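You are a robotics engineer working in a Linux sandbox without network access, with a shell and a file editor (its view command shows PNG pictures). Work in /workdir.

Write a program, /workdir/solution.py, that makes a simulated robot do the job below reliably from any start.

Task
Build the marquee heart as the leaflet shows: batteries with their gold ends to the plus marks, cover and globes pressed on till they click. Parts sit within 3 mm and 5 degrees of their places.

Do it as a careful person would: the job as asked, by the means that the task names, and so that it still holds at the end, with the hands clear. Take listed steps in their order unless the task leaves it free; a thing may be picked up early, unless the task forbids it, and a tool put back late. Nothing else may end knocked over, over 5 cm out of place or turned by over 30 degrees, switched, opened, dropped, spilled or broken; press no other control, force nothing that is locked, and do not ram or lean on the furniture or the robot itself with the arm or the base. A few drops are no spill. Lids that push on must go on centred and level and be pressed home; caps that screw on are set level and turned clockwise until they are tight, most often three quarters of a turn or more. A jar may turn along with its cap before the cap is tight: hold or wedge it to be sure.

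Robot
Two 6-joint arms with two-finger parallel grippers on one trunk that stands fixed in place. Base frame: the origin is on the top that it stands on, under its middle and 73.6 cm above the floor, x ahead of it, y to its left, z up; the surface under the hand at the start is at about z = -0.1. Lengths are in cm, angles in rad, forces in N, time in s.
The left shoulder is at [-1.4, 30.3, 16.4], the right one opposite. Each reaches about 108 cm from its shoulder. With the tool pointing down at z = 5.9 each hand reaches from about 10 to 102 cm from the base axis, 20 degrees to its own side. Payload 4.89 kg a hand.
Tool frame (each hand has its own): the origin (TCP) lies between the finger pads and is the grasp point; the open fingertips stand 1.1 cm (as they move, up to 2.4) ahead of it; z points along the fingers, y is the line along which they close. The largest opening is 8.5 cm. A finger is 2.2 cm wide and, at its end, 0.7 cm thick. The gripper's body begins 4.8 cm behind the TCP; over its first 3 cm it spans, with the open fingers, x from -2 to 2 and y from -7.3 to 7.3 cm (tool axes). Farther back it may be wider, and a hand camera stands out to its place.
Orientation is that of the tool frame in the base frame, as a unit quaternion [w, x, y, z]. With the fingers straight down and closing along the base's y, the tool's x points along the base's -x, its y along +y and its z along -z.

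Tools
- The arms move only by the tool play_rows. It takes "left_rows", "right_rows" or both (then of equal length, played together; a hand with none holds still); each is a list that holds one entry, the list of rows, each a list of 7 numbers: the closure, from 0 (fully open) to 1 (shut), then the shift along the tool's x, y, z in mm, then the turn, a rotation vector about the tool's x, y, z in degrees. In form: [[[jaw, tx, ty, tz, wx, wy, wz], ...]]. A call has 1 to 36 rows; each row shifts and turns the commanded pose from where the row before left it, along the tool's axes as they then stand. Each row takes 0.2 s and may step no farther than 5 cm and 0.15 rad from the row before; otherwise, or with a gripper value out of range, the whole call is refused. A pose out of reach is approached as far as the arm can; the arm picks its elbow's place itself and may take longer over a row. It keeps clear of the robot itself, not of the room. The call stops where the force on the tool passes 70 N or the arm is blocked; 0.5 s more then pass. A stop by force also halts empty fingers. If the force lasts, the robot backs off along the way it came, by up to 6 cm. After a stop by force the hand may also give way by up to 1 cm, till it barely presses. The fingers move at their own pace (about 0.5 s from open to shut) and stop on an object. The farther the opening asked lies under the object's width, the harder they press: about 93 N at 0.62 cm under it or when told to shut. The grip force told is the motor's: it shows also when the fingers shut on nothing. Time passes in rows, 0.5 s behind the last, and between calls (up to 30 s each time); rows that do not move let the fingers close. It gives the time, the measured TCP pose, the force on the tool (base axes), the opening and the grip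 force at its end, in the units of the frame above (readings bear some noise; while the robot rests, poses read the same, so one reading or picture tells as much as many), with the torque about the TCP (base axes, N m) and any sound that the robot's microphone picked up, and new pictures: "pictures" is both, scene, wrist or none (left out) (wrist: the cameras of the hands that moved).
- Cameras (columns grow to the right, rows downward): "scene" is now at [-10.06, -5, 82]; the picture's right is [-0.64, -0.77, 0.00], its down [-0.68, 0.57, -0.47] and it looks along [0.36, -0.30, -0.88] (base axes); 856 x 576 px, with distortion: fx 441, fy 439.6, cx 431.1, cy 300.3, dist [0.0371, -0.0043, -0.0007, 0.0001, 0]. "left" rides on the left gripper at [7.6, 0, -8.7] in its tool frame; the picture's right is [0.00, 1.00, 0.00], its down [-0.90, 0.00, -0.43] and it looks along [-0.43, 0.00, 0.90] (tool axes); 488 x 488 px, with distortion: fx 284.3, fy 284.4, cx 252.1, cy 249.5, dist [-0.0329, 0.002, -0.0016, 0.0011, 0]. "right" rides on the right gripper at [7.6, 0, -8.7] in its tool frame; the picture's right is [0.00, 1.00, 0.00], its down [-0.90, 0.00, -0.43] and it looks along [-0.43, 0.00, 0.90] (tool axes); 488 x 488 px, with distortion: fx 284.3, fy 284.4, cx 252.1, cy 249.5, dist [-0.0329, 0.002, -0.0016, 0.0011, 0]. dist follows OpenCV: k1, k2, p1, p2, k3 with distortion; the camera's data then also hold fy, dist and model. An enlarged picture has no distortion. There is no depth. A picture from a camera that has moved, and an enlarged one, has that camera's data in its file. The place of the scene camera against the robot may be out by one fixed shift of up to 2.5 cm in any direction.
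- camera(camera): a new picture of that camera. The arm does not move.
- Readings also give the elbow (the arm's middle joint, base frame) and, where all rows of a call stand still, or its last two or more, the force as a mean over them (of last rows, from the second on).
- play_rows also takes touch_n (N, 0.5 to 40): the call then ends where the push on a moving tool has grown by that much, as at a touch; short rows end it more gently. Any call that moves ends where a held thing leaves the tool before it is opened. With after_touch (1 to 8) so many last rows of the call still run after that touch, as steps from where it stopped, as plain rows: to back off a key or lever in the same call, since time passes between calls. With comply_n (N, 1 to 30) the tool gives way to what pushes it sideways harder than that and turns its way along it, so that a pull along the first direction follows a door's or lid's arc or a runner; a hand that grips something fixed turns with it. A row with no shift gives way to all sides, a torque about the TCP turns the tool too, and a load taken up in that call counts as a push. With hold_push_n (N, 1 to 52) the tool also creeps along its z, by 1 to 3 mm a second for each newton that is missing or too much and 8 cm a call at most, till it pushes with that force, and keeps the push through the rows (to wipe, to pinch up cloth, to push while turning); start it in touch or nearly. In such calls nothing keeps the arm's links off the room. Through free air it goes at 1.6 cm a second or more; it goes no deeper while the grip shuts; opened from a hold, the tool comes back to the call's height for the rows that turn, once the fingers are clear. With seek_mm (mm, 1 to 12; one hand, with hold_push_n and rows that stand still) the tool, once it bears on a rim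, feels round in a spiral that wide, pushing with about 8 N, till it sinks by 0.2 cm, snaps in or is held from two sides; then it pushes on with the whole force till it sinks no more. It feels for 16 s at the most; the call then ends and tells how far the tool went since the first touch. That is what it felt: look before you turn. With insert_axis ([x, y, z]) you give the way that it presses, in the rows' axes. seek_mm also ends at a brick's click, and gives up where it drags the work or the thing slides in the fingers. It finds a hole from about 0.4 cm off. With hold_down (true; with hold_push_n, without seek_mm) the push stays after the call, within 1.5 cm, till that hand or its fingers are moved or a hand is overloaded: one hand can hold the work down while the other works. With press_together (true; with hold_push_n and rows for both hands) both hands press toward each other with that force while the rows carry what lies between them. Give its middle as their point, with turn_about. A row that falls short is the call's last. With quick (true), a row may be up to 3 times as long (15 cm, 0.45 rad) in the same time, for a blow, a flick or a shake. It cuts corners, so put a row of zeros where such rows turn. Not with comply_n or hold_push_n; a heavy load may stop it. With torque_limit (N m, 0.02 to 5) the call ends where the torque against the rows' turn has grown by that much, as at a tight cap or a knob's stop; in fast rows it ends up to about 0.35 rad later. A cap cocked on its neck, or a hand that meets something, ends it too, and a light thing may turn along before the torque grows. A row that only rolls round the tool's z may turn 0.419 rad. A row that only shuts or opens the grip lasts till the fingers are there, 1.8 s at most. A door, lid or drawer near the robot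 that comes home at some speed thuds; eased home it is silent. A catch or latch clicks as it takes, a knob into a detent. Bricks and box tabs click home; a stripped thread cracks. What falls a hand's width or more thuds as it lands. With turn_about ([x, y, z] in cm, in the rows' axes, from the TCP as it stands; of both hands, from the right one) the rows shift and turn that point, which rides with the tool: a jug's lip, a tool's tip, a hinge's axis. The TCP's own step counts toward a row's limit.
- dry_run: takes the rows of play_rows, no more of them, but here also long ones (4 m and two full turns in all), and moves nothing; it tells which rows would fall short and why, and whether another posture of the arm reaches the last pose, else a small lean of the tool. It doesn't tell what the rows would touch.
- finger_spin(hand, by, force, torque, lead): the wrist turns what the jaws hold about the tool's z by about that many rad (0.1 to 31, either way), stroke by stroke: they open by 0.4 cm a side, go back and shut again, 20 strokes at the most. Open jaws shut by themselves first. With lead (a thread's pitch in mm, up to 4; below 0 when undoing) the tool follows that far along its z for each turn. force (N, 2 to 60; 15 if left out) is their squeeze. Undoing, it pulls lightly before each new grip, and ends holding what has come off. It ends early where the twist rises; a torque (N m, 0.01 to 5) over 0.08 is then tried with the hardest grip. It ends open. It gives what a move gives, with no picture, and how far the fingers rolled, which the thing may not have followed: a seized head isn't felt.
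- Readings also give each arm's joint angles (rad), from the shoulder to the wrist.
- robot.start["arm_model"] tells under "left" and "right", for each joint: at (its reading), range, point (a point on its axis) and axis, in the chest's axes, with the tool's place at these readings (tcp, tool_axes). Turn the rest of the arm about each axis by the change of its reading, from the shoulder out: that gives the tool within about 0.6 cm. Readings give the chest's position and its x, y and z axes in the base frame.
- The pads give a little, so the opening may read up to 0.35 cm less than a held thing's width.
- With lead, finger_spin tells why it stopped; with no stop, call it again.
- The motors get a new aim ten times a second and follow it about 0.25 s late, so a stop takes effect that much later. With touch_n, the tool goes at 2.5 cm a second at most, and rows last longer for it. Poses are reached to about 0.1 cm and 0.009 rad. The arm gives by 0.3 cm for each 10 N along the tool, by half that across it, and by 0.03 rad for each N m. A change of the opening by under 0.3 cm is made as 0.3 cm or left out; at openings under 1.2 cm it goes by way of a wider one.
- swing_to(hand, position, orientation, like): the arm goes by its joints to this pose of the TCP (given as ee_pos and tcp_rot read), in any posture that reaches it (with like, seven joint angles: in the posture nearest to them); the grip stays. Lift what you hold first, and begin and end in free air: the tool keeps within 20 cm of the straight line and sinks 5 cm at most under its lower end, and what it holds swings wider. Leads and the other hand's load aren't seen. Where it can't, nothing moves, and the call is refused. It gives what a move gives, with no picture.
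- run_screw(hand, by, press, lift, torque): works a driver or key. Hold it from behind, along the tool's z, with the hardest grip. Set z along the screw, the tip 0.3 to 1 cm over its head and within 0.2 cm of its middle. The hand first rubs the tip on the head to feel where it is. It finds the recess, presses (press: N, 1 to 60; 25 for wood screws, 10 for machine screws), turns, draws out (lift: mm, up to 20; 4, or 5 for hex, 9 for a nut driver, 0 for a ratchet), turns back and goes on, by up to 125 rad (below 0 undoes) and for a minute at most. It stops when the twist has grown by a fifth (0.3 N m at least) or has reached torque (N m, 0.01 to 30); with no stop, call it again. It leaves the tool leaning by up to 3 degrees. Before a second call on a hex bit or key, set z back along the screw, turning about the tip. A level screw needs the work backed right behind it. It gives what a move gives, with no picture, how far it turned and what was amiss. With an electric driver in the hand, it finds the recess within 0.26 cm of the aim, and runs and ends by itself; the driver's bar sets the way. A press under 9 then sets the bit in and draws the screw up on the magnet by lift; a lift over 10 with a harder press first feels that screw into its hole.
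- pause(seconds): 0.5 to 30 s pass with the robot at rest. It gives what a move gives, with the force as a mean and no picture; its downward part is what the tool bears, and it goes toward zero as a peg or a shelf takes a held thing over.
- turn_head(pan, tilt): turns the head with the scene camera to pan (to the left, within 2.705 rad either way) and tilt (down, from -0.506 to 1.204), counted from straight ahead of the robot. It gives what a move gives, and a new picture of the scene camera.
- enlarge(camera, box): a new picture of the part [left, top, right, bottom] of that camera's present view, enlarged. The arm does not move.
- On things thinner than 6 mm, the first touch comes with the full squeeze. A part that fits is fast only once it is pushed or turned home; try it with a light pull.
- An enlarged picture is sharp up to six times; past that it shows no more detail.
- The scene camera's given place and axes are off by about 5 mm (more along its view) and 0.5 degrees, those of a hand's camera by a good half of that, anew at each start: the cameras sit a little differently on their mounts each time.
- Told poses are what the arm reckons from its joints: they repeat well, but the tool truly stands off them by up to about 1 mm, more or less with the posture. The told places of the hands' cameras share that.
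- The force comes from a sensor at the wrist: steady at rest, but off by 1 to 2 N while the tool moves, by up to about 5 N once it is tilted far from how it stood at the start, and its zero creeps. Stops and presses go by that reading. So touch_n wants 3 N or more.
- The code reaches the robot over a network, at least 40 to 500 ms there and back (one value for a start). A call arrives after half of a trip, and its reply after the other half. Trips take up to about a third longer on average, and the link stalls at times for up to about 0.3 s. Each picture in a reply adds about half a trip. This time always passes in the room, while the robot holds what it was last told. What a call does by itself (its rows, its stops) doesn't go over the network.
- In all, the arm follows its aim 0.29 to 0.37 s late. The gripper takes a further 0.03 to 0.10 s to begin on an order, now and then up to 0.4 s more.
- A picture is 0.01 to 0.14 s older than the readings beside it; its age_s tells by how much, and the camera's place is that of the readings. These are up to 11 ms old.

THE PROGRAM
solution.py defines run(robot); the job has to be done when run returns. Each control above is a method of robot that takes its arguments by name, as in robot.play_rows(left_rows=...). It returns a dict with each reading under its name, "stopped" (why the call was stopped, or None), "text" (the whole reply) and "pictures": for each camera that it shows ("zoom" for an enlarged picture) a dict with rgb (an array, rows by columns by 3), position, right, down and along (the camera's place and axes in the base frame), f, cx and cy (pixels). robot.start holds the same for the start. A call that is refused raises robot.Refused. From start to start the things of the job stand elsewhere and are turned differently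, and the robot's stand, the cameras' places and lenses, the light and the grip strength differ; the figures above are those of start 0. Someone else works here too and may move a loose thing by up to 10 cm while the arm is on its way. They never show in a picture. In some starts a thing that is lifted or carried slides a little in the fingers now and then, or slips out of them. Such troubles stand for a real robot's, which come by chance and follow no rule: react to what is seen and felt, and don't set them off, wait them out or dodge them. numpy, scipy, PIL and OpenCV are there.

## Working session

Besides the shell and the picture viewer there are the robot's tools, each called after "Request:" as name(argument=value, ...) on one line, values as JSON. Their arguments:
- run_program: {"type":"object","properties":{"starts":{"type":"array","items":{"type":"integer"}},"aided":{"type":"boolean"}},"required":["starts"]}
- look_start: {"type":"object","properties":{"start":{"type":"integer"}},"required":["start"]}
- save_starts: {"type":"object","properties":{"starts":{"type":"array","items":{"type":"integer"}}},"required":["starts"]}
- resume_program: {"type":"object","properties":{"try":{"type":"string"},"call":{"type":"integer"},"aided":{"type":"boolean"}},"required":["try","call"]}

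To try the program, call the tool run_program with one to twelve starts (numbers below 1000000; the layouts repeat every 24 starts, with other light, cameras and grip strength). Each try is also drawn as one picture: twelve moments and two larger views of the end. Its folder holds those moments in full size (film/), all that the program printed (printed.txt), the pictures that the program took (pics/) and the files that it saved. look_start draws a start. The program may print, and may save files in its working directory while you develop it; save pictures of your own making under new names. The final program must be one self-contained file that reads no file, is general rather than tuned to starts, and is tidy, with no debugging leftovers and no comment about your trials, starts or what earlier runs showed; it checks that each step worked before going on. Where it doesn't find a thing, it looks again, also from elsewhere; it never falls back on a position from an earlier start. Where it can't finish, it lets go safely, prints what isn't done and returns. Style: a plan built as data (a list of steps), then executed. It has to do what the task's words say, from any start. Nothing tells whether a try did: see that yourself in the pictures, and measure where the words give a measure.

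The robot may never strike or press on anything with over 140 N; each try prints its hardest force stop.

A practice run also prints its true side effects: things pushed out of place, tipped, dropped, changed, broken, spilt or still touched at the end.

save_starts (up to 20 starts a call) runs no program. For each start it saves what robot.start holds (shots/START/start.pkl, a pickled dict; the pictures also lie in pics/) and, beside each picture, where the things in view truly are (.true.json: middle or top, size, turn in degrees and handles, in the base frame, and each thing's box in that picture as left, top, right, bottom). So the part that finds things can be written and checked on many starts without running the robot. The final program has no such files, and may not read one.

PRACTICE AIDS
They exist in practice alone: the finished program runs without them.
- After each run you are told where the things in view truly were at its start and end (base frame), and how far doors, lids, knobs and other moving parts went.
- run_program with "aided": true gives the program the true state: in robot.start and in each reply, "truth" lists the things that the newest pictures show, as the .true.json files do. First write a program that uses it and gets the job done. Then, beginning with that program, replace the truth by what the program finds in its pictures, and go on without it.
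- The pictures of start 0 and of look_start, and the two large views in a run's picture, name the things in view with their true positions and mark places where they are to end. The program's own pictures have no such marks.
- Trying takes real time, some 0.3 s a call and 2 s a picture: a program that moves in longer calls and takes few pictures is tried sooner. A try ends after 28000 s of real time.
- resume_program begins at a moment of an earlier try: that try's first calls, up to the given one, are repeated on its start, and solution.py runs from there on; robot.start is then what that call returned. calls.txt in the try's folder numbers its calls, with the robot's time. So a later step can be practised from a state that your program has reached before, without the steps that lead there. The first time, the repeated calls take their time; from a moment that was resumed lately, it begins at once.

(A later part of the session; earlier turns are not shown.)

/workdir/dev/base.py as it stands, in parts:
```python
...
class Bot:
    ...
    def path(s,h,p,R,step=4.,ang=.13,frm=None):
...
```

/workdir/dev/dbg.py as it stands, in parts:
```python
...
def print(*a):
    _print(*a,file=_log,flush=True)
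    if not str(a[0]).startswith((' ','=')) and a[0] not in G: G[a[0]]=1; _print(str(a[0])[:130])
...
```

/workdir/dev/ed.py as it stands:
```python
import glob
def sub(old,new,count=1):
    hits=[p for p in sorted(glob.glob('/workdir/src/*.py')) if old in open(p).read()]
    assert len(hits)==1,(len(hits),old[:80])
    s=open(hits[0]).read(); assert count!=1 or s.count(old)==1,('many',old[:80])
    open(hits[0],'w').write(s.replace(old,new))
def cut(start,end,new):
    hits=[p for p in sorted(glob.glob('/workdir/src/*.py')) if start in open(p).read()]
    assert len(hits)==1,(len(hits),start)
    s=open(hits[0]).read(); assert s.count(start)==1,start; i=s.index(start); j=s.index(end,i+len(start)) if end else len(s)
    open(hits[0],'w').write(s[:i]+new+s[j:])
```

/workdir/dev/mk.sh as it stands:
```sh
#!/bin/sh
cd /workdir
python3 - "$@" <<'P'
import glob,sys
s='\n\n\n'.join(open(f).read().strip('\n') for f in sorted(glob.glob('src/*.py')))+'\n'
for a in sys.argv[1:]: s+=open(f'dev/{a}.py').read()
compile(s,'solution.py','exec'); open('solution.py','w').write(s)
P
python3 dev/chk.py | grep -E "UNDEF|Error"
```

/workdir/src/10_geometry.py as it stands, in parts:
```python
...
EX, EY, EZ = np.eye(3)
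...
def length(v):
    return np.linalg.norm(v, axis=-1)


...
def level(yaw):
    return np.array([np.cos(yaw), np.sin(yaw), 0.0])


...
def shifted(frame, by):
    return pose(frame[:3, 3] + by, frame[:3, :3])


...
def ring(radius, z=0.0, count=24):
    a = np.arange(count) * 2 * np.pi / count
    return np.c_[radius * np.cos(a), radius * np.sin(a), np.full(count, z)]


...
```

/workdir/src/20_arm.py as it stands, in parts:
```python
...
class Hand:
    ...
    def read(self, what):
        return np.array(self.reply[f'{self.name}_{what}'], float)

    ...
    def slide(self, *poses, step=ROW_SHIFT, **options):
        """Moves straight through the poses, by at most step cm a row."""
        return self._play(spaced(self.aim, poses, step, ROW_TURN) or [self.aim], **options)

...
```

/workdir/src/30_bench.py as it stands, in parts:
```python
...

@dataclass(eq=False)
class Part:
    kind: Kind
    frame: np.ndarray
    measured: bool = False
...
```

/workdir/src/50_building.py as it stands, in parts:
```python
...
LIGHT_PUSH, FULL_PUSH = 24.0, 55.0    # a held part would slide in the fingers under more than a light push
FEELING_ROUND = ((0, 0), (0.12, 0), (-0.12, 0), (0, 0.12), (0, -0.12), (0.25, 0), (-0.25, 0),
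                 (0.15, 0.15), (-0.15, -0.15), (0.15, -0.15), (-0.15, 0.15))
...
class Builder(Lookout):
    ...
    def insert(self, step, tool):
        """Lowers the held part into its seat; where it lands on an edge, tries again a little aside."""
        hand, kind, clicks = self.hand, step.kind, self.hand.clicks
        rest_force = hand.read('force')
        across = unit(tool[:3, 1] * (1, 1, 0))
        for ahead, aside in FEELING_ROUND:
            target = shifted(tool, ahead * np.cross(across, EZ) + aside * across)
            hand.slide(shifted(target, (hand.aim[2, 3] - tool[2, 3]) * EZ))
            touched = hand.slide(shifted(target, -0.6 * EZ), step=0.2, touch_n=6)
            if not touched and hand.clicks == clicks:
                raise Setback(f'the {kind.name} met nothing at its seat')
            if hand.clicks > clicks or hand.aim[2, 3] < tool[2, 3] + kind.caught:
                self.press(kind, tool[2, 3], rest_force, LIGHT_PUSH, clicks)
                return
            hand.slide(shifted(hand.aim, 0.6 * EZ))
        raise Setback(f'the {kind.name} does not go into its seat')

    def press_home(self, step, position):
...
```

Request:
run_program(starts=[131,135,121,122,125,128,129,132,133,134,137,138])

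```text
start 131: the program ran to its end; ended at 1007 s after 697 calls; force stops 0; side effects: none; picture: runs/033_start131/film.png
truly, at the start (base frame, cm): heart face middle [34.4, -14.7, 2.1], turned 172.0 degrees; battery middle [20.9, -75.6, 0.8], turned -67.0 degrees; battery middle [30.6, -67.0, 0.8], turned -93.0 degrees; battery cover middle [13.6, -67.5, 0.2], turned -48.0 degrees; bulb globe middle [31.3, -82.5, 1.1], turned 31.0 degrees; bulb globe middle [34.9, -65.4, 1.4], turned -92.0 degrees; bulb globe middle [36.8, -70.3, 1.1], turned 131.0 degrees; bulb globe middle [46.9, -88.2, 1.1], turned -170.0 degrees; bulb globe middle [46.9, -50.0, 1.1], turned 92.0 degrees; bulb globe middle [48.2, -83.7, 1.1], turned 71.0 degrees; bulb globe middle [42.7, -88.3, 1.1], turned -146.0 degrees; bulb globe middle [50.1, -80.4, 0.4], turned -49.0 degrees; bulb globe middle [37.3, -94.6, 0.2], turned 168.0 degrees; bulb globe middle [40.4, -64.1, 1.1], turned 82.0 degrees; blue shorts middle [13.8, 14.6, 2.4], its own corners (two of the hem, then the upper outer ends) [[9.3, 16.1, -0.7], [10.2, 3.4, -0.7], [21.1, 2.7, -0.2], [23.9, 15.6, -0.5]], the middle of its top edge [16.1, 6.9, -0.7], 19% lying open
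truly, at the end (base frame, cm): heart face middle [33.8, -47.8, 4.9], turned -91.0 degrees; bulb globe middle [39.3, -47.9, 5.3], turned 83.0 degrees; bulb globe middle [26.5, -47.7, 5.3], turned 164.0 degrees; bulb globe middle [30.6, -43.7, 5.3], turned -79.0 degrees; bulb globe middle [34.7, -39.8, 5.3], turned -92.0 degrees; bulb globe middle [30.4, -51.8, 5.3], turned 26.0 degrees; bulb globe middle [42.3, -43.3, 5.3], turned 179.0 degrees; bulb globe middle [39.4, -57.3, 5.3], turned 108.0 degrees; bulb globe middle [34.3, -55.9, 5.3], turned -86.0 degrees; bulb globe middle [39.8, -38.6, 5.3], turned -170.0 degrees; bulb globe middle [42.1, -52.7, 5.3], turned -143.0 degrees; blue shorts middle [13.8, 14.6, 2.4], its own corners (two of the hem, then the upper outer ends) [[9.3, 16.1, -0.7], [10.2, 3.4, -0.7], [21.1, 2.7, -0.2], [23.9, 15.6, -0.5]], the middle of its top edge [16.1, 6.9, -0.7], 19% lying open
the cover: no cover lies where one was seen
yellow globe 5: the yellow globe does not sit well in the fingers
The marquee heart is built.
END calls 697 t 1007 cpu 71

start 135: the program ran to its end; ended at 1182 s after 914 calls; force stops 0; side effects: none; picture: runs/033_start135/film.png
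truly, at the start (base frame, cm): heart face middle [29.1, -10.1, 2.5], turned -88.0 degrees; battery middle [21.7, -49.5, 1.5], turned 89.0 degrees; battery middle [30.6, -65.1, 1.5], turned -89.0 degrees; battery cover middle [32.1, -78.0, 1.2], turned 111.0 degrees; bulb globe middle [51.2, -80.3, 1.8], turned -160.0 degrees; bulb globe middle [50.7, -51.5, 1.8], turned 13.0 degrees; bulb globe middle [43.8, -63.0, 1.8], turned -29.0 degrees; bulb globe middle [40.7, -86.3, 1.8], turned -143.0 degrees; bulb globe middle [51.1, -43.4, 1.8], turned 139.0 degrees; bulb globe middle [57.0, -74.2, 1.0], turned -3.0 degrees; bulb globe middle [33.6, -87.1, 1.8], turned 158.0 degrees; bulb globe middle [42.3, -76.8, 1.8], turned -165.0 degrees; bulb globe middle [48.2, -92.1, 0.8], turned -12.0 degrees; bulb globe middle [34.4, -64.6, 1.8], turned -121.0 degrees; heart shell middle [36.9, -45.4, 3.1], turned -89.0 degrees; project board middle [36.6, -45.4, 0.9], turned -89.0 degrees
truly, at the end (base frame, cm): heart face middle [37.1, -45.5, 5.5], turned -89.0 degrees; bulb globe middle [42.5, -45.3, 6.0], turned -80.0 degrees; bulb globe middle [29.7, -45.6, 6.0], turned -22.0 degrees; bulb globe middle [33.8, -49.5, 6.0], turned 24.0 degrees; bulb globe middle [45.3, -40.5, 6.0], turned 143.0 degrees; bulb globe middle [33.6, -41.5, 6.0], turned -39.0 degrees; bulb globe middle [45.5, -50.0, 6.0], turned 66.0 degrees; bulb globe middle [42.7, -36.0, 6.0], turned -81.0 degrees; bulb globe middle [37.6, -37.4, 6.0], turned -47.0 degrees; bulb globe middle [43.0, -54.7, 6.0], turned -92.0 degrees; bulb globe middle [37.9, -53.4, 6.0], turned 66.0 degrees; blue shorts middle [13.8, 15.9, 3.0], its own corners (two of the hem, then the upper outer ends) [[9.3, 17.2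, 0.0], [10.9, 4.5, 0.0], [21.8, 4.4, 0.5], [23.9, 17.5, 0.1]], the middle of its top edge [16.6, 8.3, 0.0], 19% lying open
white globe 4: no white globe lies where one was seen
The marquee heart is built.
END calls 914 t 1182 cpu 76

start 121: the program ran to its end; ended at 1069 s after 673 calls; force stops 0; side effects: none; picture: runs/033_start121/film.png
truly, at the start (base frame, cm): heart face middle [30.3, -12.3, 1.9], turned -7.0 degrees; battery middle [13.9, -81.6, 0.4], turned -172.0 degrees; battery middle [39.0, -66.3, 0.7], turned 0.0 degrees; battery cover middle [17.0, -75.2, 0.5], turned 61.0 degrees; bulb globe middle [31.2, -72.7, 1.0], turned -37.0 degrees; bulb globe middle [46.3, -39.7, 1.0], turned 169.0 degrees; bulb globe middle [37.7, -92.2, 0.1], turned 51.0 degrees; bulb globe middle [30.3, -67.2, 1.0], turned 53.0 degrees; bulb globe middle [39.1, -80.4, 1.0], turned -172.0 degrees; bulb globe middle [40.8, -86.4, 1.0], turned 161.0 degrees; bulb globe middle [25.3, -89.6, 0.1], turned -150.0 degrees; bulb globe middle [30.8, -60.5, 1.0], turned -163.0 degrees
truly, at the end (base frame, cm): heart face middle [32.4, -45.2, 4.8], turned -92.0 degrees; bulb globe middle [37.9, -54.8, 5.2], turned 81.0 degrees; bulb globe middle [25.1, -45.0, 5.2], turned -2.0 degrees; bulb globe middle [29.2, -41.1, 5.2], turned -13.0 degrees; bulb globe middle [41.0, -40.8, 5.2], turned 47.0 degrees; bulb globe middle [28.9, -49.1, 5.2], turned 33.0 degrees; bulb globe middle [33.4, -37.2, 5.2], turned -60.0 degrees; bulb globe middle [37.9, -45.4, 5.2], turned -90.0 degrees; bulb globe middle [40.6, -50.3, 5.2], turned -163.0 degrees; bulb globe middle [38.6, -36.1, 5.2], turned 163.0 degrees; bulb globe middle [32.8, -53.3, 5.2],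 turned 69.0 degrees; blue shorts middle [12.3, 17.2, 2.3], its own corners (two of the hem, then the upper outer ends) [[7.8, 18.7, -0.8], [8.7, 6.0, -0.8], [19.6, 5.3, -0.3], [22.4, 18.3, -0.6]], the middle of its top edge [14.6, 9.5, -0.8], 19% lying open
The marquee heart is built.
END calls 673 t 1069 cpu 67

start 122: the program ran to its end; ended at 1053 s after 733 calls; force stops 0; side effects: none; picture: runs/033_start122/film.png
truly, at the start (base frame, cm): heart face middle [32.6, -12.4, 2.5], turned -179.0 degrees; battery middle [18.8, -66.8, 0.5], turned -134.0 degrees; battery middle [37.6, -58.7, 1.4], turned -176.0 degrees; battery cover middle [35.3, -66.3, 1.4], turned 72.0 degrees; bulb globe middle [43.7, -80.4, 1.7], turned -102.0 degrees; bulb globe middle [49.0, -57.1, 1.7], turned -155.0 degrees; bulb globe middle [51.6, -65.1, 1.9], turned -84.0 degrees; bulb globe middle [57.4, -73.7, 1.7], turned 164.0 degrees; bulb globe middle [55.2, -54.7, 1.7], turned 168.0 degrees; bulb globe middle [56.2, -79.7, 1.7], turned 179.0 degrees; bulb globe middle [39.1, -81.6, 1.7], turned -140.0 degrees; bulb globe middle [58.6, -69.8, 1.7], turned -86.0 degrees; bulb globe middle [51.4, -85.6, 0.8], turned -77.0 degrees; bulb globe middle [54.8, -45.3, 1.7], turned -143.0 degrees
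truly, at the end (base frame, cm): heart face middle [41.0, -43.4, 5.4], turned -85.0 degrees; bulb globe middle [46.3, -42.9, 5.8], turned -80.0 degrees; bulb globe middle [42.3, -51.3, 5.9], turned 39.0 degrees; bulb globe middle [37.2, -39.7, 5.9], turned -32.0 degrees; bulb globe middle [49.6, -47.4, 5.9], turned -151.0 degrees; bulb globe middle [37.9, -47.7, 5.9], turned 26.0 degrees; bulb globe middle [48.8, -37.9, 5.9], turned 151.0 degrees; bulb globe middle [45.8, -33.6, 5.9], turned -92.0 degrees; bulb globe middle [40.8, -35.3, 5.9], turned -40.0 degrees; bulb globe middle [47.5, -52.2, 5.9], turned 94.0 degrees; bulb globe middle [33.5, -44.1, 5.9], turned -41.0 degrees; blue shorts middle [13.3, 16.2, 2.9], its own corners (two of the hem, then the upper outer ends) [[8.7, 17.1, -0.1], [11.1, 4.6, -0.1], [22.0, 5.2, 0.4], [23.2, 18.4, 0.0]], the middle of its top edge [16.6, 8.7, -0.1], 19% lying open
battery 2: the battery is no longer where it was measured
battery 2: no battery lies where one was seen
The marquee heart is built.
END calls 733 t 1053 cpu 75

start 125: the program ran to its end; ended at 1104 s after 659 calls; force stops 0; side effects: none; picture: runs/033_start125/film.png
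truly, at the start (base frame, cm): heart face middle [36.3, -10.8, 2.9], turned -106.0 degrees; battery middle [24.5, -65.0, 0.7], turned 14.0 degrees; battery middle [44.8, -63.4, 1.6], turned 2.0 degrees; battery cover middle [26.7, -52.6, 1.3], turned 20.0 degrees; bulb globe middle [56.2, -69.0, 1.9], turned -87.0 degrees; bulb globe middle [48.4, -59.1, 1.9], turned 100.0 degrees; bulb globe middle [57.4, -57.3, 1.9], turned -179.0 degrees; bulb globe middle [45.4, -70.0, 1.9], turned -171.0 degrees; bulb globe middle [56.2, -42.3, 1.9], turned -173.0 degrees; bulb globe middle [49.7, -69.6, 1.9], turned 125.0 degrees; bulb globe middle [43.6, -77.6, 1.9], turned 54.0 degrees; bulb globe middle [51.6, -85.1, 1.0], turned -95.0 degrees; bulb globe middle [46.6, -81.9, 1.9], turned 169.0 degrees; bulb globe middle [53.0, -26.4, 1.9], turned 8.0 degrees; heart shell middle [42.6, -42.1, 3.3], turned -84.0 degrees; project board middle [42.3, -42.2, 1.0], turned -84.0 degrees
truly, at the end (base frame, cm): heart face middle [42.6, -42.2, 5.7], turned -83.0 degrees; bulb globe middle [48.1, -41.4, 6.1], turned -76.0 degrees; bulb globe middle [35.3, -42.9, 6.1], turned -10.0 degrees; bulb globe middle [38.9, -38.5, 6.1], turned -64.0 degrees; bulb globe middle [42.4, -34.0, 6.1], turned -74.0 degrees; bulb globe middle [39.8, -46.5, 6.1], turned 40.0 degrees; bulb globe middle [51.5, -45.8, 6.1], turned -146.0 degrees; bulb globe middle [49.5, -50.7, 6.1], turned 128.0 degrees; bulb globe middle [50.4, -36.4, 6.1], turned 123.0 degrees; bulb globe middle [47.3, -32.1, 6.1], turned -130.0 degrees; bulb globe middle [44.3, -50.0, 6.1], turned 67.0 degrees; blue shorts middle [14.4, 17.1, 3.2], its own corners (two of the hem, then the upper outer ends) [[9.8, 18.0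, 0.1], [12.4, 5.5, 0.1], [23.3, 6.2, 0.6], [24.3, 19.5, 0.3]], the middle of its top edge [17.8, 9.7, 0.1], 18% lying open
The marquee heart is built.
END calls 659 t 1103 cpu 59

start 128: the program ran to its end; ended at 1355 s after 754 calls; force stops 0; side effects: none; picture: runs/033_start128/film.png
truly, at the start (base frame, cm): heart face middle [29.8, -9.2, 2.0], turned -114.0 degrees; battery middle [21.0, -74.4, 0.9], turned -69.0 degrees; battery middle [28.1, -60.7, 0.9], turned -91.0 degrees; battery cover middle [29.3, -76.3, 0.7], turned 131.0 degrees; bulb globe middle [51.9, -75.2, 0.4], turned 25.0 degrees; bulb globe middle [48.9, -33.8, 1.2], turned -115.0 degrees; bulb globe middle [48.7, -62.8, 1.2], turned 153.0 degrees; bulb globe middle [38.3, -59.7, 1.2], turned 131.0 degrees; bulb globe middle [36.9, -75.9, 1.2], turned -20.0 degrees; bulb globe middle [45.1, -79.6, 1.2], turned 169.0 degrees; bulb globe middle [40.4, -70.5, 1.2], turned -63.0 degrees; bulb globe middle [43.4, -85.5, 0.3], turned -147.0 degrees; bulb globe middle [31.9, -58.5, 1.2], turned 151.0 degrees
truly, at the end (base frame, cm): heart face middle [35.2, -41.2, 5.0], turned -91.0 degrees; bulb globe middle [40.9, -50.7, 5.4], turned 82.0 degrees; bulb globe middle [27.9, -41.1, 5.4], turned 24.0 degrees; bulb globe middle [32.0, -37.2, 5.4], turned -36.0 degrees; bulb globe middle [43.6, -46.2, 5.4], turned -123.0 degrees; bulb globe middle [31.9, -45.2, 5.4], turned 55.0 degrees; bulb globe middle [43.7, -36.7, 5.4], turned 91.0 degrees; bulb globe middle [40.8, -41.4, 5.4], turned -86.0 degrees; bulb globe middle [36.1, -33.3, 5.4], turned -53.0 degrees; bulb globe middle [41.3, -32.0, 5.4], turned -175.0 degrees; bulb globe middle [35.8, -49.3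, 5.4], turned 72.0 degrees; blue shorts middle [14.4, 20.9, 2.5], its own corners (two of the hem, then the upper outer ends) [[9.9, 22.3, -0.6], [11.0, 9.6, -0.6], [21.9, 9.0, -0.1], [24.5, 22.0, -0.4]], the middle of its top edge [16.8, 13.1, -0.6], 18% lying open
yellow globe 5: no yellow globe lies where one was seen
The marquee heart is built.
END calls 754 t 1355 cpu 75

start 129: the program ran to its end; ended at 984 s after 655 calls; force stops 0; side effects: none; picture: runs/033_start129/film.png
truly, at the start (base frame, cm): heart face middle [32.4, -15.4, 2.5], turned -81.0 degrees; battery middle [15.4, -78.2, 1.3], turned -30.0 degrees; battery middle [25.1, -61.2, 1.3], turned -94.0 degrees; battery cover middle [16.3, -69.5, 1.0], turned 66.0 degrees; bulb globe middle [35.7, -61.4, 1.6], turned 141.0 degrees; bulb globe middle [40.7, -64.0, 1.6], turned -52.0 degrees; bulb globe middle [30.7, -79.3, 1.6], turned 152.0 degrees; bulb globe middle [28.6, -63.2, 1.6], turned -176.0 degrees; bulb globe middle [37.8, -71.0, 1.6], turned -180.0 degrees; bulb globe middle [43.6, -78.9, 1.6], turned 77.0 degrees; bulb globe middle [26.3, -79.4, 1.6], turned 130.0 degrees; bulb globe middle [26.4, -67.8, 1.6], turned 65.0 degrees; bulb globe middle [41.8, -58.7, 1.6], turned -146.0 degrees; marquee heart leaflet middle [60.7, -40.1, 12.9], turned -95.0 degrees
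truly, at the end (base frame, cm): heart face middle [33.3, -42.2, 5.3], turned -95.0 degrees; bulb globe middle [39.9, -33.4, 5.8], turned 62.0 degrees; bulb globe middle [33.3, -50.3, 5.8], turned 69.0 degrees; bulb globe middle [29.6, -46.0, 5.8], turned 22.0 degrees; bulb globe middle [41.2, -47.7, 5.8], turned -112.0 degrees; bulb globe middle [38.7, -42.7, 5.8], turned -84.0 degrees; bulb globe middle [34.6, -34.3, 5.8], turned -62.0 degrees; bulb globe middle [38.3, -52.0, 5.8], turned 100.0 degrees; bulb globe middle [42.0, -38.2, 5.8], turned 106.0 degrees; bulb globe middle [30.3, -38.0, 5.8], turned -43.0 degrees; bulb globe middle [25.9, -41.6, 5.8], turned -7.0 degrees; blue shorts middle [15.9, 21.0, 2.8], its own corners (two of the hem, then the upper outer ends) [[11.5, 22.6, -0.2], [11.9, 9.9, -0.2], [22.7, 8.7, 0.2], [26.0, 21.6, -0.1]], the middle of its top edge [17.9, 13.1, -0.2], 19% lying open
white globe 4: the white globe is no longer where it was measured
The marquee heart is built.
END calls 655 t 984 cpu 64

start 132: the program ran to its end; ended at 1134 s after 630 calls; force stops 0; side effects: none; picture: runs/033_start132/film.png
truly, at the start (base frame, cm): heart face middle [34.0, -18.2, 2.5], turned -165.0 degrees; battery middle [20.8, -65.0, 1.2], turned 38.0 degrees; battery middle [35.7, -65.7, 1.2], turned -128.0 degrees; battery cover middle [26.1, -83.0, 1.0], turned -174.0 degrees; bulb globe middle [44.1, -78.2, 1.5], turned -87.0 degrees; bulb globe middle [50.7, -53.1, 1.5], turned 38.0 degrees; bulb globe middle [43.0, -87.6, 1.5], turned -140.0 degrees; bulb globe middle [47.5, -64.9, 1.5], turned -106.0 degrees; bulb globe middle [53.5, -87.2, 0.6], turned 60.0 degrees; bulb globe middle [48.2, -76.1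, 1.5], turned -111.0 degrees; bulb globe middle [31.9, -90.3, 0.6], turned -76.0 degrees; bulb globe middle [32.9, -73.1, 1.5], turned -10.0 degrees; bulb globe middle [42.9, -61.5, 1.5], turned -2.0 degrees
truly, at the end (base frame, cm): heart face middle [36.6, -47.0, 5.3], turned -90.0 degrees; bulb globe middle [42.4, -37.6, 5.7], turned -128.0 degrees; bulb globe middle [29.2, -47.0, 5.7], turned -17.0 degrees; bulb globe middle [33.3, -42.9, 5.7], turned -46.0 degrees; bulb globe middle [37.3, -38.9, 5.7], turned -177.0 degrees; bulb globe middle [33.3, -51.0, 5.7], turned 23.0 degrees; bulb globe middle [45.0, -42.2, 5.7], turned 74.0 degrees; bulb globe middle [42.4, -56.3, 5.7], turned 108.0 degrees; bulb globe middle [45.0, -51.7, 5.7], turned -91.0 degrees; bulb globe middle [42.1, -47.0, 5.7], turned -86.0 degrees; bulb globe middle [37.3, -55.0, 5.7], turned 68.0 degrees; blue shorts middle [15.2, 15.1, 2.8], its own corners (two of the hem, then the upper outer ends) [[10.7, 16.5, -0.2], [11.9, 3.8, -0.2], [22.8, 3.3, 0.2], [25.3, 16.3, -0.1]], the middle of its top edge [17.7, 7.4, -0.2], 19% lying open
The marquee heart is built.
END calls 630 t 1134 cpu 68

start 133: the program ran to its end; ended at 991 s after 656 calls; force stops 0; side effects: none; picture: runs/033_start133/film.png
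truly, at the start (base frame, cm): heart face middle [26.9, -19.6, 2.5], turned -129.0 degrees; battery middle [15.6, -66.9, 1.5], turned 141.0 degrees; battery middle [27.4, -63.6, 1.5], turned -171.0 degrees; battery cover middle [14.9, -82.1, 1.2], turned -29.0 degrees; bulb globe middle [23.9, -78.1, 1.8], turned -4.0 degrees; bulb globe middle [41.4, -67.2, 1.8], turned 149.0 degrees; bulb globe middle [45.0, -45.1, 1.8], turned -85.0 degrees; bulb globe middle [46.0, -78.9, 1.0], turned -25.0 degrees; bulb globe middle [28.5, -67.7, 1.8], turned 109.0 degrees; bulb globe middle [35.2, -72.9, 1.8], turned -39.0 degrees; bulb globe middle [42.2, -91.2, 1.8], turned -96.0 degrees; bulb globe middle [37.4, -96.0, 0.8], turned 165.0 degrees; bulb globe middle [25.3, -92.2, 0.9], turned -131.0 degrees; bulb globe middle [36.3, -66.2, 1.8], turned 81.0 degrees
truly, at the end (base frame, cm): heart face middle [30.7, -48.8, 5.5], turned -95.0 degrees; bulb globe middle [27.7, -44.5, 6.0], turned -89.0 degrees; bulb globe middle [30.7, -56.9, 6.0], turned 30.0 degrees; bulb globe middle [35.7, -58.6, 6.0], turned 77.0 degrees; bulb globe middle [38.6, -54.2, 6.0], turned -158.0 degrees; bulb globe middle [27.0, -52.5, 6.0], turned 16.0 degrees; bulb globe middle [32.0, -40.8, 6.0], turned -66.0 degrees; bulb globe middle [37.2, -39.9, 6.0], turned -87.0 degrees; bulb globe middle [39.4, -44.8, 6.0], turned -55.0 degrees; bulb globe middle [36.1, -49.2, 6.0], turned -118.0 degrees; bulb globe middle [23.3, -48.2, 6.0], turned -14.0 degrees; blue shorts middle [13.6, 14.6, 3.0], its own corners (two of the hem, then the upper outer ends) [[9.2, 16.3, 0.0], [9.5, 3.5, 0.0], [20.4, 2.3, 0.5], [23.7, 15.1, 0.1]], the middle of its top edge [15.6, 6.7, 0.0], 19% lying open
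The marquee heart is built.
END calls 656 t 991 cpu 72

start 134: the program ran to its end; ended at 1289 s after 887 calls; force stops 0; side effects: none; picture: runs/033_start134/film.png
truly, at the start (base frame, cm): heart face middle [31.5, -9.8, 1.9], turned 174.0 degrees; battery middle [7.1, -73.7, -0.1], turned 53.0 degrees; battery middle [24.2, -63.1, 0.8], turned -95.0 degrees; battery cover middle [16.4, -69.8, 0.5], turned 10.0 degrees; bulb globe middle [28.0, -68.2, 1.1], turned 160.0 degrees; bulb globe middle [33.1, -59.4, 1.1], turned -114.0 degrees; bulb globe middle [43.7, -66.7, 1.1], turned 116.0 degrees; bulb globe middle [35.6, -65.5, 1.1], turned -87.0 degrees; bulb globe middle [28.2, -72.4, 1.1], turned -152.0 degrees; bulb globe middle [43.7, -82.9, 1.1], turned -96.0 degrees; bulb globe middle [24.1, -83.0, 1.1], turned -163.0 degrees; bulb globe middle [48.4, -80.4, 0.2], turned -7.0 degrees; bulb globe middle [39.9, -62.6, 1.4], turned -95.0 degrees
truly, at the end (base frame, cm): heart face middle [33.1, -44.4, 4.9], turned -95.0 degrees; bulb globe middle [29.3, -48.0, 5.3], turned 22.0 degrees; bulb globe middle [25.7, -43.6, 5.3], turned -14.0 degrees; bulb globe middle [30.1, -40.0, 5.3], turned -78.0 degrees; bulb globe middle [40.9, -49.8, 5.3], turned 23.0 degrees; bulb globe middle [37.9, -54.2, 5.3], turned 96.0 degrees; bulb globe middle [34.5, -36.4, 5.3], turned -89.0 degrees; bulb globe middle [38.5, -44.8, 5.3], turned 73.0 degrees; bulb globe middle [41.8, -40.4, 5.3], turned 140.0 degrees; bulb globe middle [39.7, -35.6, 5.3], turned 0.0 degrees; bulb globe middle [32.9, -52.4, 5.3], turned -119.0 degrees; blue shorts middle [17.3, 19.4, 2.4], its own corners (two of the hem, then the upper outer ends)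 [[13.0, 21.2, -0.7], [13.0, 8.4, -0.7], [23.8, 6.9, -0.2], [27.5, 19.7, -0.5]], the middle of its top edge [19.2, 11.5, -0.7], 19% lying open
the face: the right arm stopped short: stopped in row 14 (right hand): the held thing left the tool; the commanded pose is now the
the face: the face does not go into its seat
white globe 1: no white globe lies where one was seen
white globe 2: no white globe lies where one was seen
yellow globe 4: the yellow globe does not go into its seat
The marquee heart is built.
END calls 887 t 1288 cpu 87

start 137: the program ran to its end; ended at 1291 s after 847 calls; force stops 0; side effects: none; picture: runs/033_start137/film.png
truly, at the start (base frame, cm): heart face middle [30.6, -13.9, 2.5], turned -3.0 degrees; battery middle [21.2, -57.4, 1.2], turned 53.0 degrees; battery middle [32.7, -64.4, 1.2], turned 72.0 degrees; battery cover middle [32.3, -87.6, 0.9], turned -35.0 degrees; bulb globe middle [59.5, -71.3, 0.6], turned 170.0 degrees; bulb globe middle [50.5, -57.7, 1.5], turned -94.0 degrees; bulb globe middle [44.1, -62.4, 1.5], turned -81.0 degrees; bulb globe middle [36.9, -72.4, 1.5], turned -63.0 degrees; bulb globe middle [50.3, -67.0, 1.5], turned -4.0 degrees; bulb globe middle [44.0, -83.5, 1.5], turned -78.0 degrees; bulb globe middle [43.8, -75.4, 1.5], turned -109.0 degrees; bulb globe middle [44.6, -91.6, 0.6], turned 53.0 degrees; bulb globe middle [59.8, -81.7, 0.6], turned 179.0 degrees; bulb globe middle [49.5, -42.3, 1.5], turned -85.0 degrees
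truly, at the end (base frame, cm): heart face middle [36.6, -46.0, 5.3], turned -88.0 degrees; bulb globe middle [42.6, -55.2, 5.7], turned 81.0 degrees; bulb globe middle [29.2, -46.3, 5.7], turned -13.0 degrees; bulb globe middle [33.3, -50.2, 5.7], turned 54.0 degrees; bulb globe middle [37.0, -38.0, 5.7], turned -80.0 degrees; bulb globe middle [33.1, -42.1, 5.7], turned -77.0 degrees; bulb globe middle [45.0, -50.6, 5.7], turned -155.0 degrees; bulb globe middle [42.0, -45.9, 5.7], turned 90.0 degrees; bulb globe middle [44.8, -41.1, 5.7], turned -49.0 degrees; bulb globe middle [42.1, -36.5, 5.7], turned -18.0 degrees; bulb globe middle [37.4, -54.1, 5.7], turned 43.0 degrees; blue shorts middle [12.2, 14.9, 2.8], its own corners (two of the hem, then the upper outer ends) [[7.7, 16.1, -0.3], [9.5, 3.5, -0.3], [20.4, 3.5, 0.2], [22.2, 16.6, -0.1]], the middle of its top edge [15.1, 7.3, -0.3], 19% lying open
battery 1: the fingers met something beside the battery
the face: the face is no longer where it was measured
The marquee heart is built.
END calls 847 t 1291 cpu 65

start 138: the program ran to its end; ended at 1480 s after 1074 calls; force stops 0; side effects: none; picture: runs/033_start138/film.png
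truly, at the start (base frame, cm): heart face middle [44.2, 40.2, 1.6], turned 73.0 degrees; battery middle [0.6, -9.6, -0.2], turned -79.0 degrees; battery middle [28.1, -12.5, 0.6], turned 147.0 degrees; bulb globe middle [34.6, -27.0, 0.9], turned 178.0 degrees; bulb globe middle [33.2, -10.7, 0.9], turned 133.0 degrees; bulb globe middle [45.5, -3.5, 0.9], turned 142.0 degrees; bulb globe middle [42.2, -25.6, 0.9], turned 150.0 degrees; bulb globe middle [32.8, -17.0, 0.9], turned -102.0 degrees; bulb globe middle [47.9, -28.1, 0.0], turned -55.0 degrees; bulb globe middle [27.8, -30.5, 0.9], turned 156.0 degrees; bulb globe middle [28.8, -24.7, 0.9], turned 124.0 degrees; bulb globe middle [42.8, -35.3, 0.9], turned -143.0 degrees; bulb globe middle [41.6, -14.2, 0.9], turned -143.0 degrees; marquee heart leaflet middle [58.6, 2.0, 12.3], turned -95.0 degrees; heart shell middle [32.3, 4.5, 2.3], turned -95.0 degrees; project board middle [32.0, 4.5, 0.1], turned -95.0 degrees
truly, at the end (base frame, cm): heart face middle [32.5, 4.4, 4.7], turned -95.0 degrees; bulb globe middle [37.9, 4.0, 5.2], turned -177.0 degrees; bulb globe middle [25.1, 5.1, 5.2], turned -25.0 degrees; bulb globe middle [28.7, 0.8, 5.2], turned 22.0 degrees; bulb globe middle [40.3, -1.0, 5.2], turned 34.0 degrees; bulb globe middle [29.5, 8.8, 5.2], turned -80.0 degrees; bulb globe middle [41.2, 8.4, 5.2], turned 39.0 degrees; bulb globe middle [37.4, -5.4, 5.2], turned 85.0 degrees; bulb globe middle [33.8, 12.4, 5.2], turned -79.0 degrees; bulb globe middle [39.1, 13.3, 5.2], turned -87.0 degrees; bulb globe middle [32.4, -3.6, 5.2], turned 75.0 degrees; blue shorts middle [16.5, 68.1, 2.2], its own corners (two of the hem, then the upper outer ends) [[12.2, 69.9, -0.8], [12.2,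 57.1, -0.8], [23.1, 55.7, -0.3], [26.7, 68.4, -0.7]], the middle of its top edge [18.4, 60.2, -0.8], 19% lying open
yellow globe 4: no yellow globe lies where one was seen
The marquee heart is built.
END calls 1074 t 1480 cpu 104
```

```bash
cd /workdir; cut -c1-200 /tmp/m1.txt; grep -v dry_run runs/033_start134/log.txt | awk '/== the face/,/== white globe 1/' | cut -c1-170; grep -v dry_run runs/033_start134/log.txt | awk '/== yellow globe 4/,/== yellow globe 5/' | cut -c1-130 | head -24
```

```text
100 (31.5, -38.4, 1) 22s setdowns [4, 1] ok []
101 (31.8, -47.9, 6) 25s setdowns [5, 1] ok []
102 (29.5, -42.4, -1) 20s setdowns [4, 1] ok []
103 (32.6, 11.4, -6) 61s setdowns [9, 2] ok []
104 (31.5, -46.7, 4) 46s setdowns [7, 1] ok []
105 (44.9, -46.4, -4) 22s setdowns [2, 1] ok []
106 (31.9, -38.5, -5) 32s setdowns [6, 1] ok []
107 (36.6, 7.4, -6) 25s setdowns [5, 1] ok []
108 (31.6, -48.6, -6) 28s setdowns [4, 1] ok []
109 (30.6, -43.6, -4) 19s setdowns [3, 1] ok []
110 (31.8, -48.6, 5) 23s setdowns [4, 1] ok []
111 (31.7, -41.3, -5) 18s setdowns [2, 1] ok []
== the face call 160 t 210 cpu 15
  164 study face 0.98 at [-5.15 33.61  0.9 ] moved [-0.19  0.06 -0.13] 4.5deg tilt 4
  169 grip right yaw 174 lean 4 roll 3 w 3.00 open 4.20 cost 0.00
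  170 pick face 0.97 at [-5.19 33.68  0.94] moved [-0.04  0.07  0.04] 0.2deg tilt 4
  176 check_grip face 0.80 at [-0.06  0.02  2.64] moved [-0.07  0.02  0.03] 0.4deg tilt 4
   [call 177 play_rows] ['heard: thud', 'stopped in row 14 (right hand): the held thing left the tool; the commanded pose is now the measured one']
  177 STOP from [ 31.46 -10.36   8.06] yaw 174 lean 4 roll 2 to [ 33.54 -44.45   8.71] yaw -95 lean 0 roll -0 57 now [ 31.85 -17.4   12.71] yaw 118 lean 4 roll -0 q [ 0.4
the face: the right arm stopped short: stopped in row 14 (right hand): the held thing left the tool; the commanded pose is now the measured one
  181 follow_shell shell 1.00 [ 33.55 -44.53   0.05] moved [ 0.01 -0.03  0.04] [-0.   -0.   -0.02]
  187 study face 0.99 at [-4.57 27.98  0.94] moved [-0.06  0.13 -0.05] 3.5deg tilt 3
  191 grip right yaw 70 lean -1 roll -3 w 3.00 open 4.20 cost 0.00
  192 pick face 1.00 at [-4.56 28.03  0.98] moved [0.   0.05 0.04] 0.2deg tilt 3
  198 check_grip face 0.82 at [-0.02  0.    2.64] moved [-0.02  0.    0.04] 0.3deg tilt 3
  201 check_grip face 0.90 at [-0.07  0.01  2.66] moved [-0.05  0.    0.02] 3.4deg tilt 3
  202 insert yaw -157 lean 3 roll -0 gap 3.01
    touch True [0.   0.   1.17]
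    touch True [-0.11 -0.05  1.18]
    touch True [0.11 0.05 1.15]
    touch True [ 0.05 -0.11  1.16]
    touch True [-0.05  0.11  1.13]
    touch True [-0.23 -0.1   1.13]
    touch True [0.23 0.1  1.13]
    touch True [-0.08 -0.2   1.13]
    touch True [0.08 0.2  1.14]
    touch True [-0.2   0.08  1.12]
    touch True [ 0.2  -0.08  1.14]
the face: the face does not go into its seat
  238 SET DOWN
  248 follow_shell shell 1.00 [ 33.55 -44.46   0.02] moved [-0.    0.07 -0.04] [0.   0.   0.04]
  253 study face 0.98 at [-7.86 17.03  0.85] moved [-0.05  0.28 -0.16] 3.5deg tilt 3
  257 grip right yaw 159 lean 1 roll 3 w 3.00 open 4.20 cost 0.00
  258 pick face 0.94 at [-7.91 16.98  0.84] moved [-0.05 -0.05 -0.01] 0.5deg tilt 4
  264 check_grip face 0.99 at [-0.    0.    2.62] moved [-0.    0.    0.01] 0.7deg tilt 4
  267 check_grip face 0.89 at [-0.02  0.    2.62] moved [-0.02  0.   -0.  ] 0.1deg tilt 0
  268 insert yaw -35 lean 0 roll 0 gap 3.01
    touch True [ 0.    0.   -0.02]
    press -0.02 -0.03/7N(2,2) -0.03/1N(2,0)
  277 inspect face 0.73 at [0.07 0.   3.89] moved [0.07 0.   0.03] 0.2deg tilt 0
== white globe 1 call 281 t 389 cpu 23
== yellow globe 4 call 724 t 1048 cpu 75
  728 study yellow globe 1.00 at [ 12.29 -25.4    1.03] moved [-0.01  0.01  0.03] 9.9deg tilt 90
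  735 grip right yaw 33 lean 18 roll 0 w 2.10 open 3.30 cost 2.26
  736 pick yellow globe 0.98 at [ 12.33 -25.36   1.04] moved [0.04 0.03 0.01] 1.4deg tilt 89
  742 check_grip yellow globe 0.91 at [-0.15  0.02  1.8 ] moved [0.02 0.02 0.01] 1.3deg tilt 90
  742 SET DOWN
  752 study yellow globe 1.00 at [ -3.97 -30.96   0.94] moved [-0.    0.    0.01] 7.0deg tilt 90
  756 grip right yaw -58 lean 50 roll 0 w 2.10 open 3.30 cost 0.69
  757 pick yellow globe 1.00 at [ -4.   -30.94   0.95] moved [-0.03  0.02  0.01] 0.6deg tilt 89
  763 check_grip yellow globe 0.97 at [-0.46  0.02  1.82] moved [-0.    0.02 -0.  ] 0.7deg tilt 89
  765 check_grip yellow globe 0.83 at [-0.5   0.02  1.79] moved [-0.04  0.01 -0.03] 0.2deg tilt 0
  766 insert yaw 45 lean -39 roll -1 gap 2.0
    touch True [0.  0.  0.9]
    touch True [0.08 0.09 0.79]
    touch True [-0.08 -0.09  0.9 ]
    touch True [-0.09  0.08  0.62]
    touch True [ 0.09 -0.08  0.87]
    touch True [0.18 0.18 0.79]
    touch True [-0.18 -0.18  0.88]
    touch True [-0.    0.21  0.53]
    touch True [ 0.   -0.21  0.88]
    touch True [0.21 0.   0.86]
    touch True [-0.21 -0.    0.9 ]
yellow globe 4: the yellow globe does not go into its seat
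```

```bash
cd /workdir && grep -n "^def ring" -A4 src/10_geometry.py; cat > dev/t.py <<'P'
from ed import *
cut('FEELING_ROUND = ','\n\n\n@dataclass','''FEELING_ROUND = np.vstack([ring(0.115 * k, 0, max(6 * k, 1)) for k in range(4)])''')
cut('''        """Lowers the held part into its seat; where''','''            hand.slide(shifted(target, (hand.aim''','''        """Lowers the held part into its seat; where it lands on an edge, feels round the deepest touch so far."""
        hand, kind, clicks = self.hand, step.kind, self.hand.clicks
        rest_force = hand.read('force')
        best, deepest, felt = np.zeros(3), np.inf, np.zeros(len(FEELING_ROUND))
        for _ in range(13):
            aside = FEELING_ROUND[np.argmin(length(FEELING_ROUND - best) + felt)]
            felt += np.interp(length(FEELING_ROUND - aside), (0, 0.1, 0.25), (1, 0.025, 0))
            target = shifted(tool, aside)
''')
sub('''                return
            hand.slide(shifted(hand.aim, 0.6 * EZ))
''','''                return
            if hand.aim[2, 3] < deepest - 0.05:
                best, deepest = aside, hand.aim[2, 3]
            hand.slide(shifted(hand.aim, 0.6 * EZ))
''')
P
python3 dev/t.py; sh dev/mk.sh dbg; python3 - <<'P'
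import sys; sys.path.insert(0,'dev')
from L import *
def sim(h):
    best, deepest, felt = np.zeros(3), np.inf, np.zeros(len(FEELING_ROUND)); o=[]
    for n in range(13):
        aside = FEELING_ROUND[np.argmin(length(FEELING_ROUND - best) + felt)]
        felt += np.interp(length(FEELING_ROUND - aside), (0, 0.1, 0.25), (1, 0.025, 0))
        z=h(aside); o.append(aside[:2].round(2).tolist())
        if z<.5: return n+1,o
        if z<deepest-.05: best,deepest=aside,z
    return 99,o
print(sim(lambda a:1)[1])
old=((0, 0), (0.12, 0), (-0.12, 0), (0, 0.12), (0, -0.12), (0.25, 0), (-0.25, 0),(0.15, 0.15), (-0.15, -0.15), (0.15, -0.15), (-0.15, 0.15))
rng=np.random.default_rng(0)
for r in (.1,.15,.2,.25,.3,.35):
    A=[];B=[]
    for k in range(300):
        c=r*level(rng.uniform(0,6.3)); h=lambda a:np.interp(length(a-c),(0,.075,.076,.25),(.15,.15,.52,.9))+rng.normal(0,.015)
        A.append(sim(h)[0]); B.append(next((i+1 for i,o in enumerate(old) if h(np.array([*o,0]))<.5),99))
    A=np.array(A);B=np.array(B); print(r,'new',(A<99).mean().round(2),A[A<99].mean().round(1),'old',(B<99).mean().round(2))
P
```

```text
110:def ring(radius, z=0.0, count=24):
111-    a = np.arange(count) * 2 * np.pi / count
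112-    return np.c_[radius * np.cos(a), radius * np.sin(a), np.full(count, z)]
113-
114-
[[0.0, 0.0], [-0.06, 0.1], [0.06, -0.1], [-0.06, -0.1], [0.06, 0.1], [0.12, 0.0], [-0.12, 0.0], [0.2, 0.12], [-0.2, 0.12], [-0.0, -0.23], [0.0, 0.23], [-0.2, -0.11], [0.2, -0.12]]
0.1 new 1.0 3.8 old 0.86
0.15 new 0.99 4.7 old 0.97
0.2 new 1.0 6.0 old 0.58
0.25 new 1.0 6.0 old 0.57
0.3 new 1.0 7.5 old 0.12
0.35 new 0.83 10.9 old 0.0
```

```bash
cd /workdir && mkdir -p bak/034 && cp src/*.py bak/034/ && cat dev/mk.sh && wc -l src/*.py solution.py && ls runs | tail -15
```

```text
#!/bin/sh
cd /workdir
python3 - "$@" <<'P'
import glob,sys
s='\n\n\n'.join(open(f).read().strip('\n') for f in sorted(glob.glob('src/*.py')))+'\n'
for a in sys.argv[1:]: s+=open(f'dev/{a}.py').read()
compile(s,'solution.py','exec'); open('solution.py','w').write(s)
P
python3 dev/chk.py | grep -E "UNDEF|Error" 
   133 src/10_geometry.py
   196 src/15_view.py
    37 src/17_chart.py
   374 src/20_arm.py
   299 src/25_kit.py
   176 src/30_bench.py
   215 src/40_looking.py
   477 src/50_building.py
    38 src/60_plan.py
  2032 solution.py
  3977 total
032_start140
032_start142
032_start143
033_start121
033_start122
033_start125
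033_start128
033_start129
033_start131
033_start132
033_start133
033_start134
033_start135
033_start137
033_start138
```

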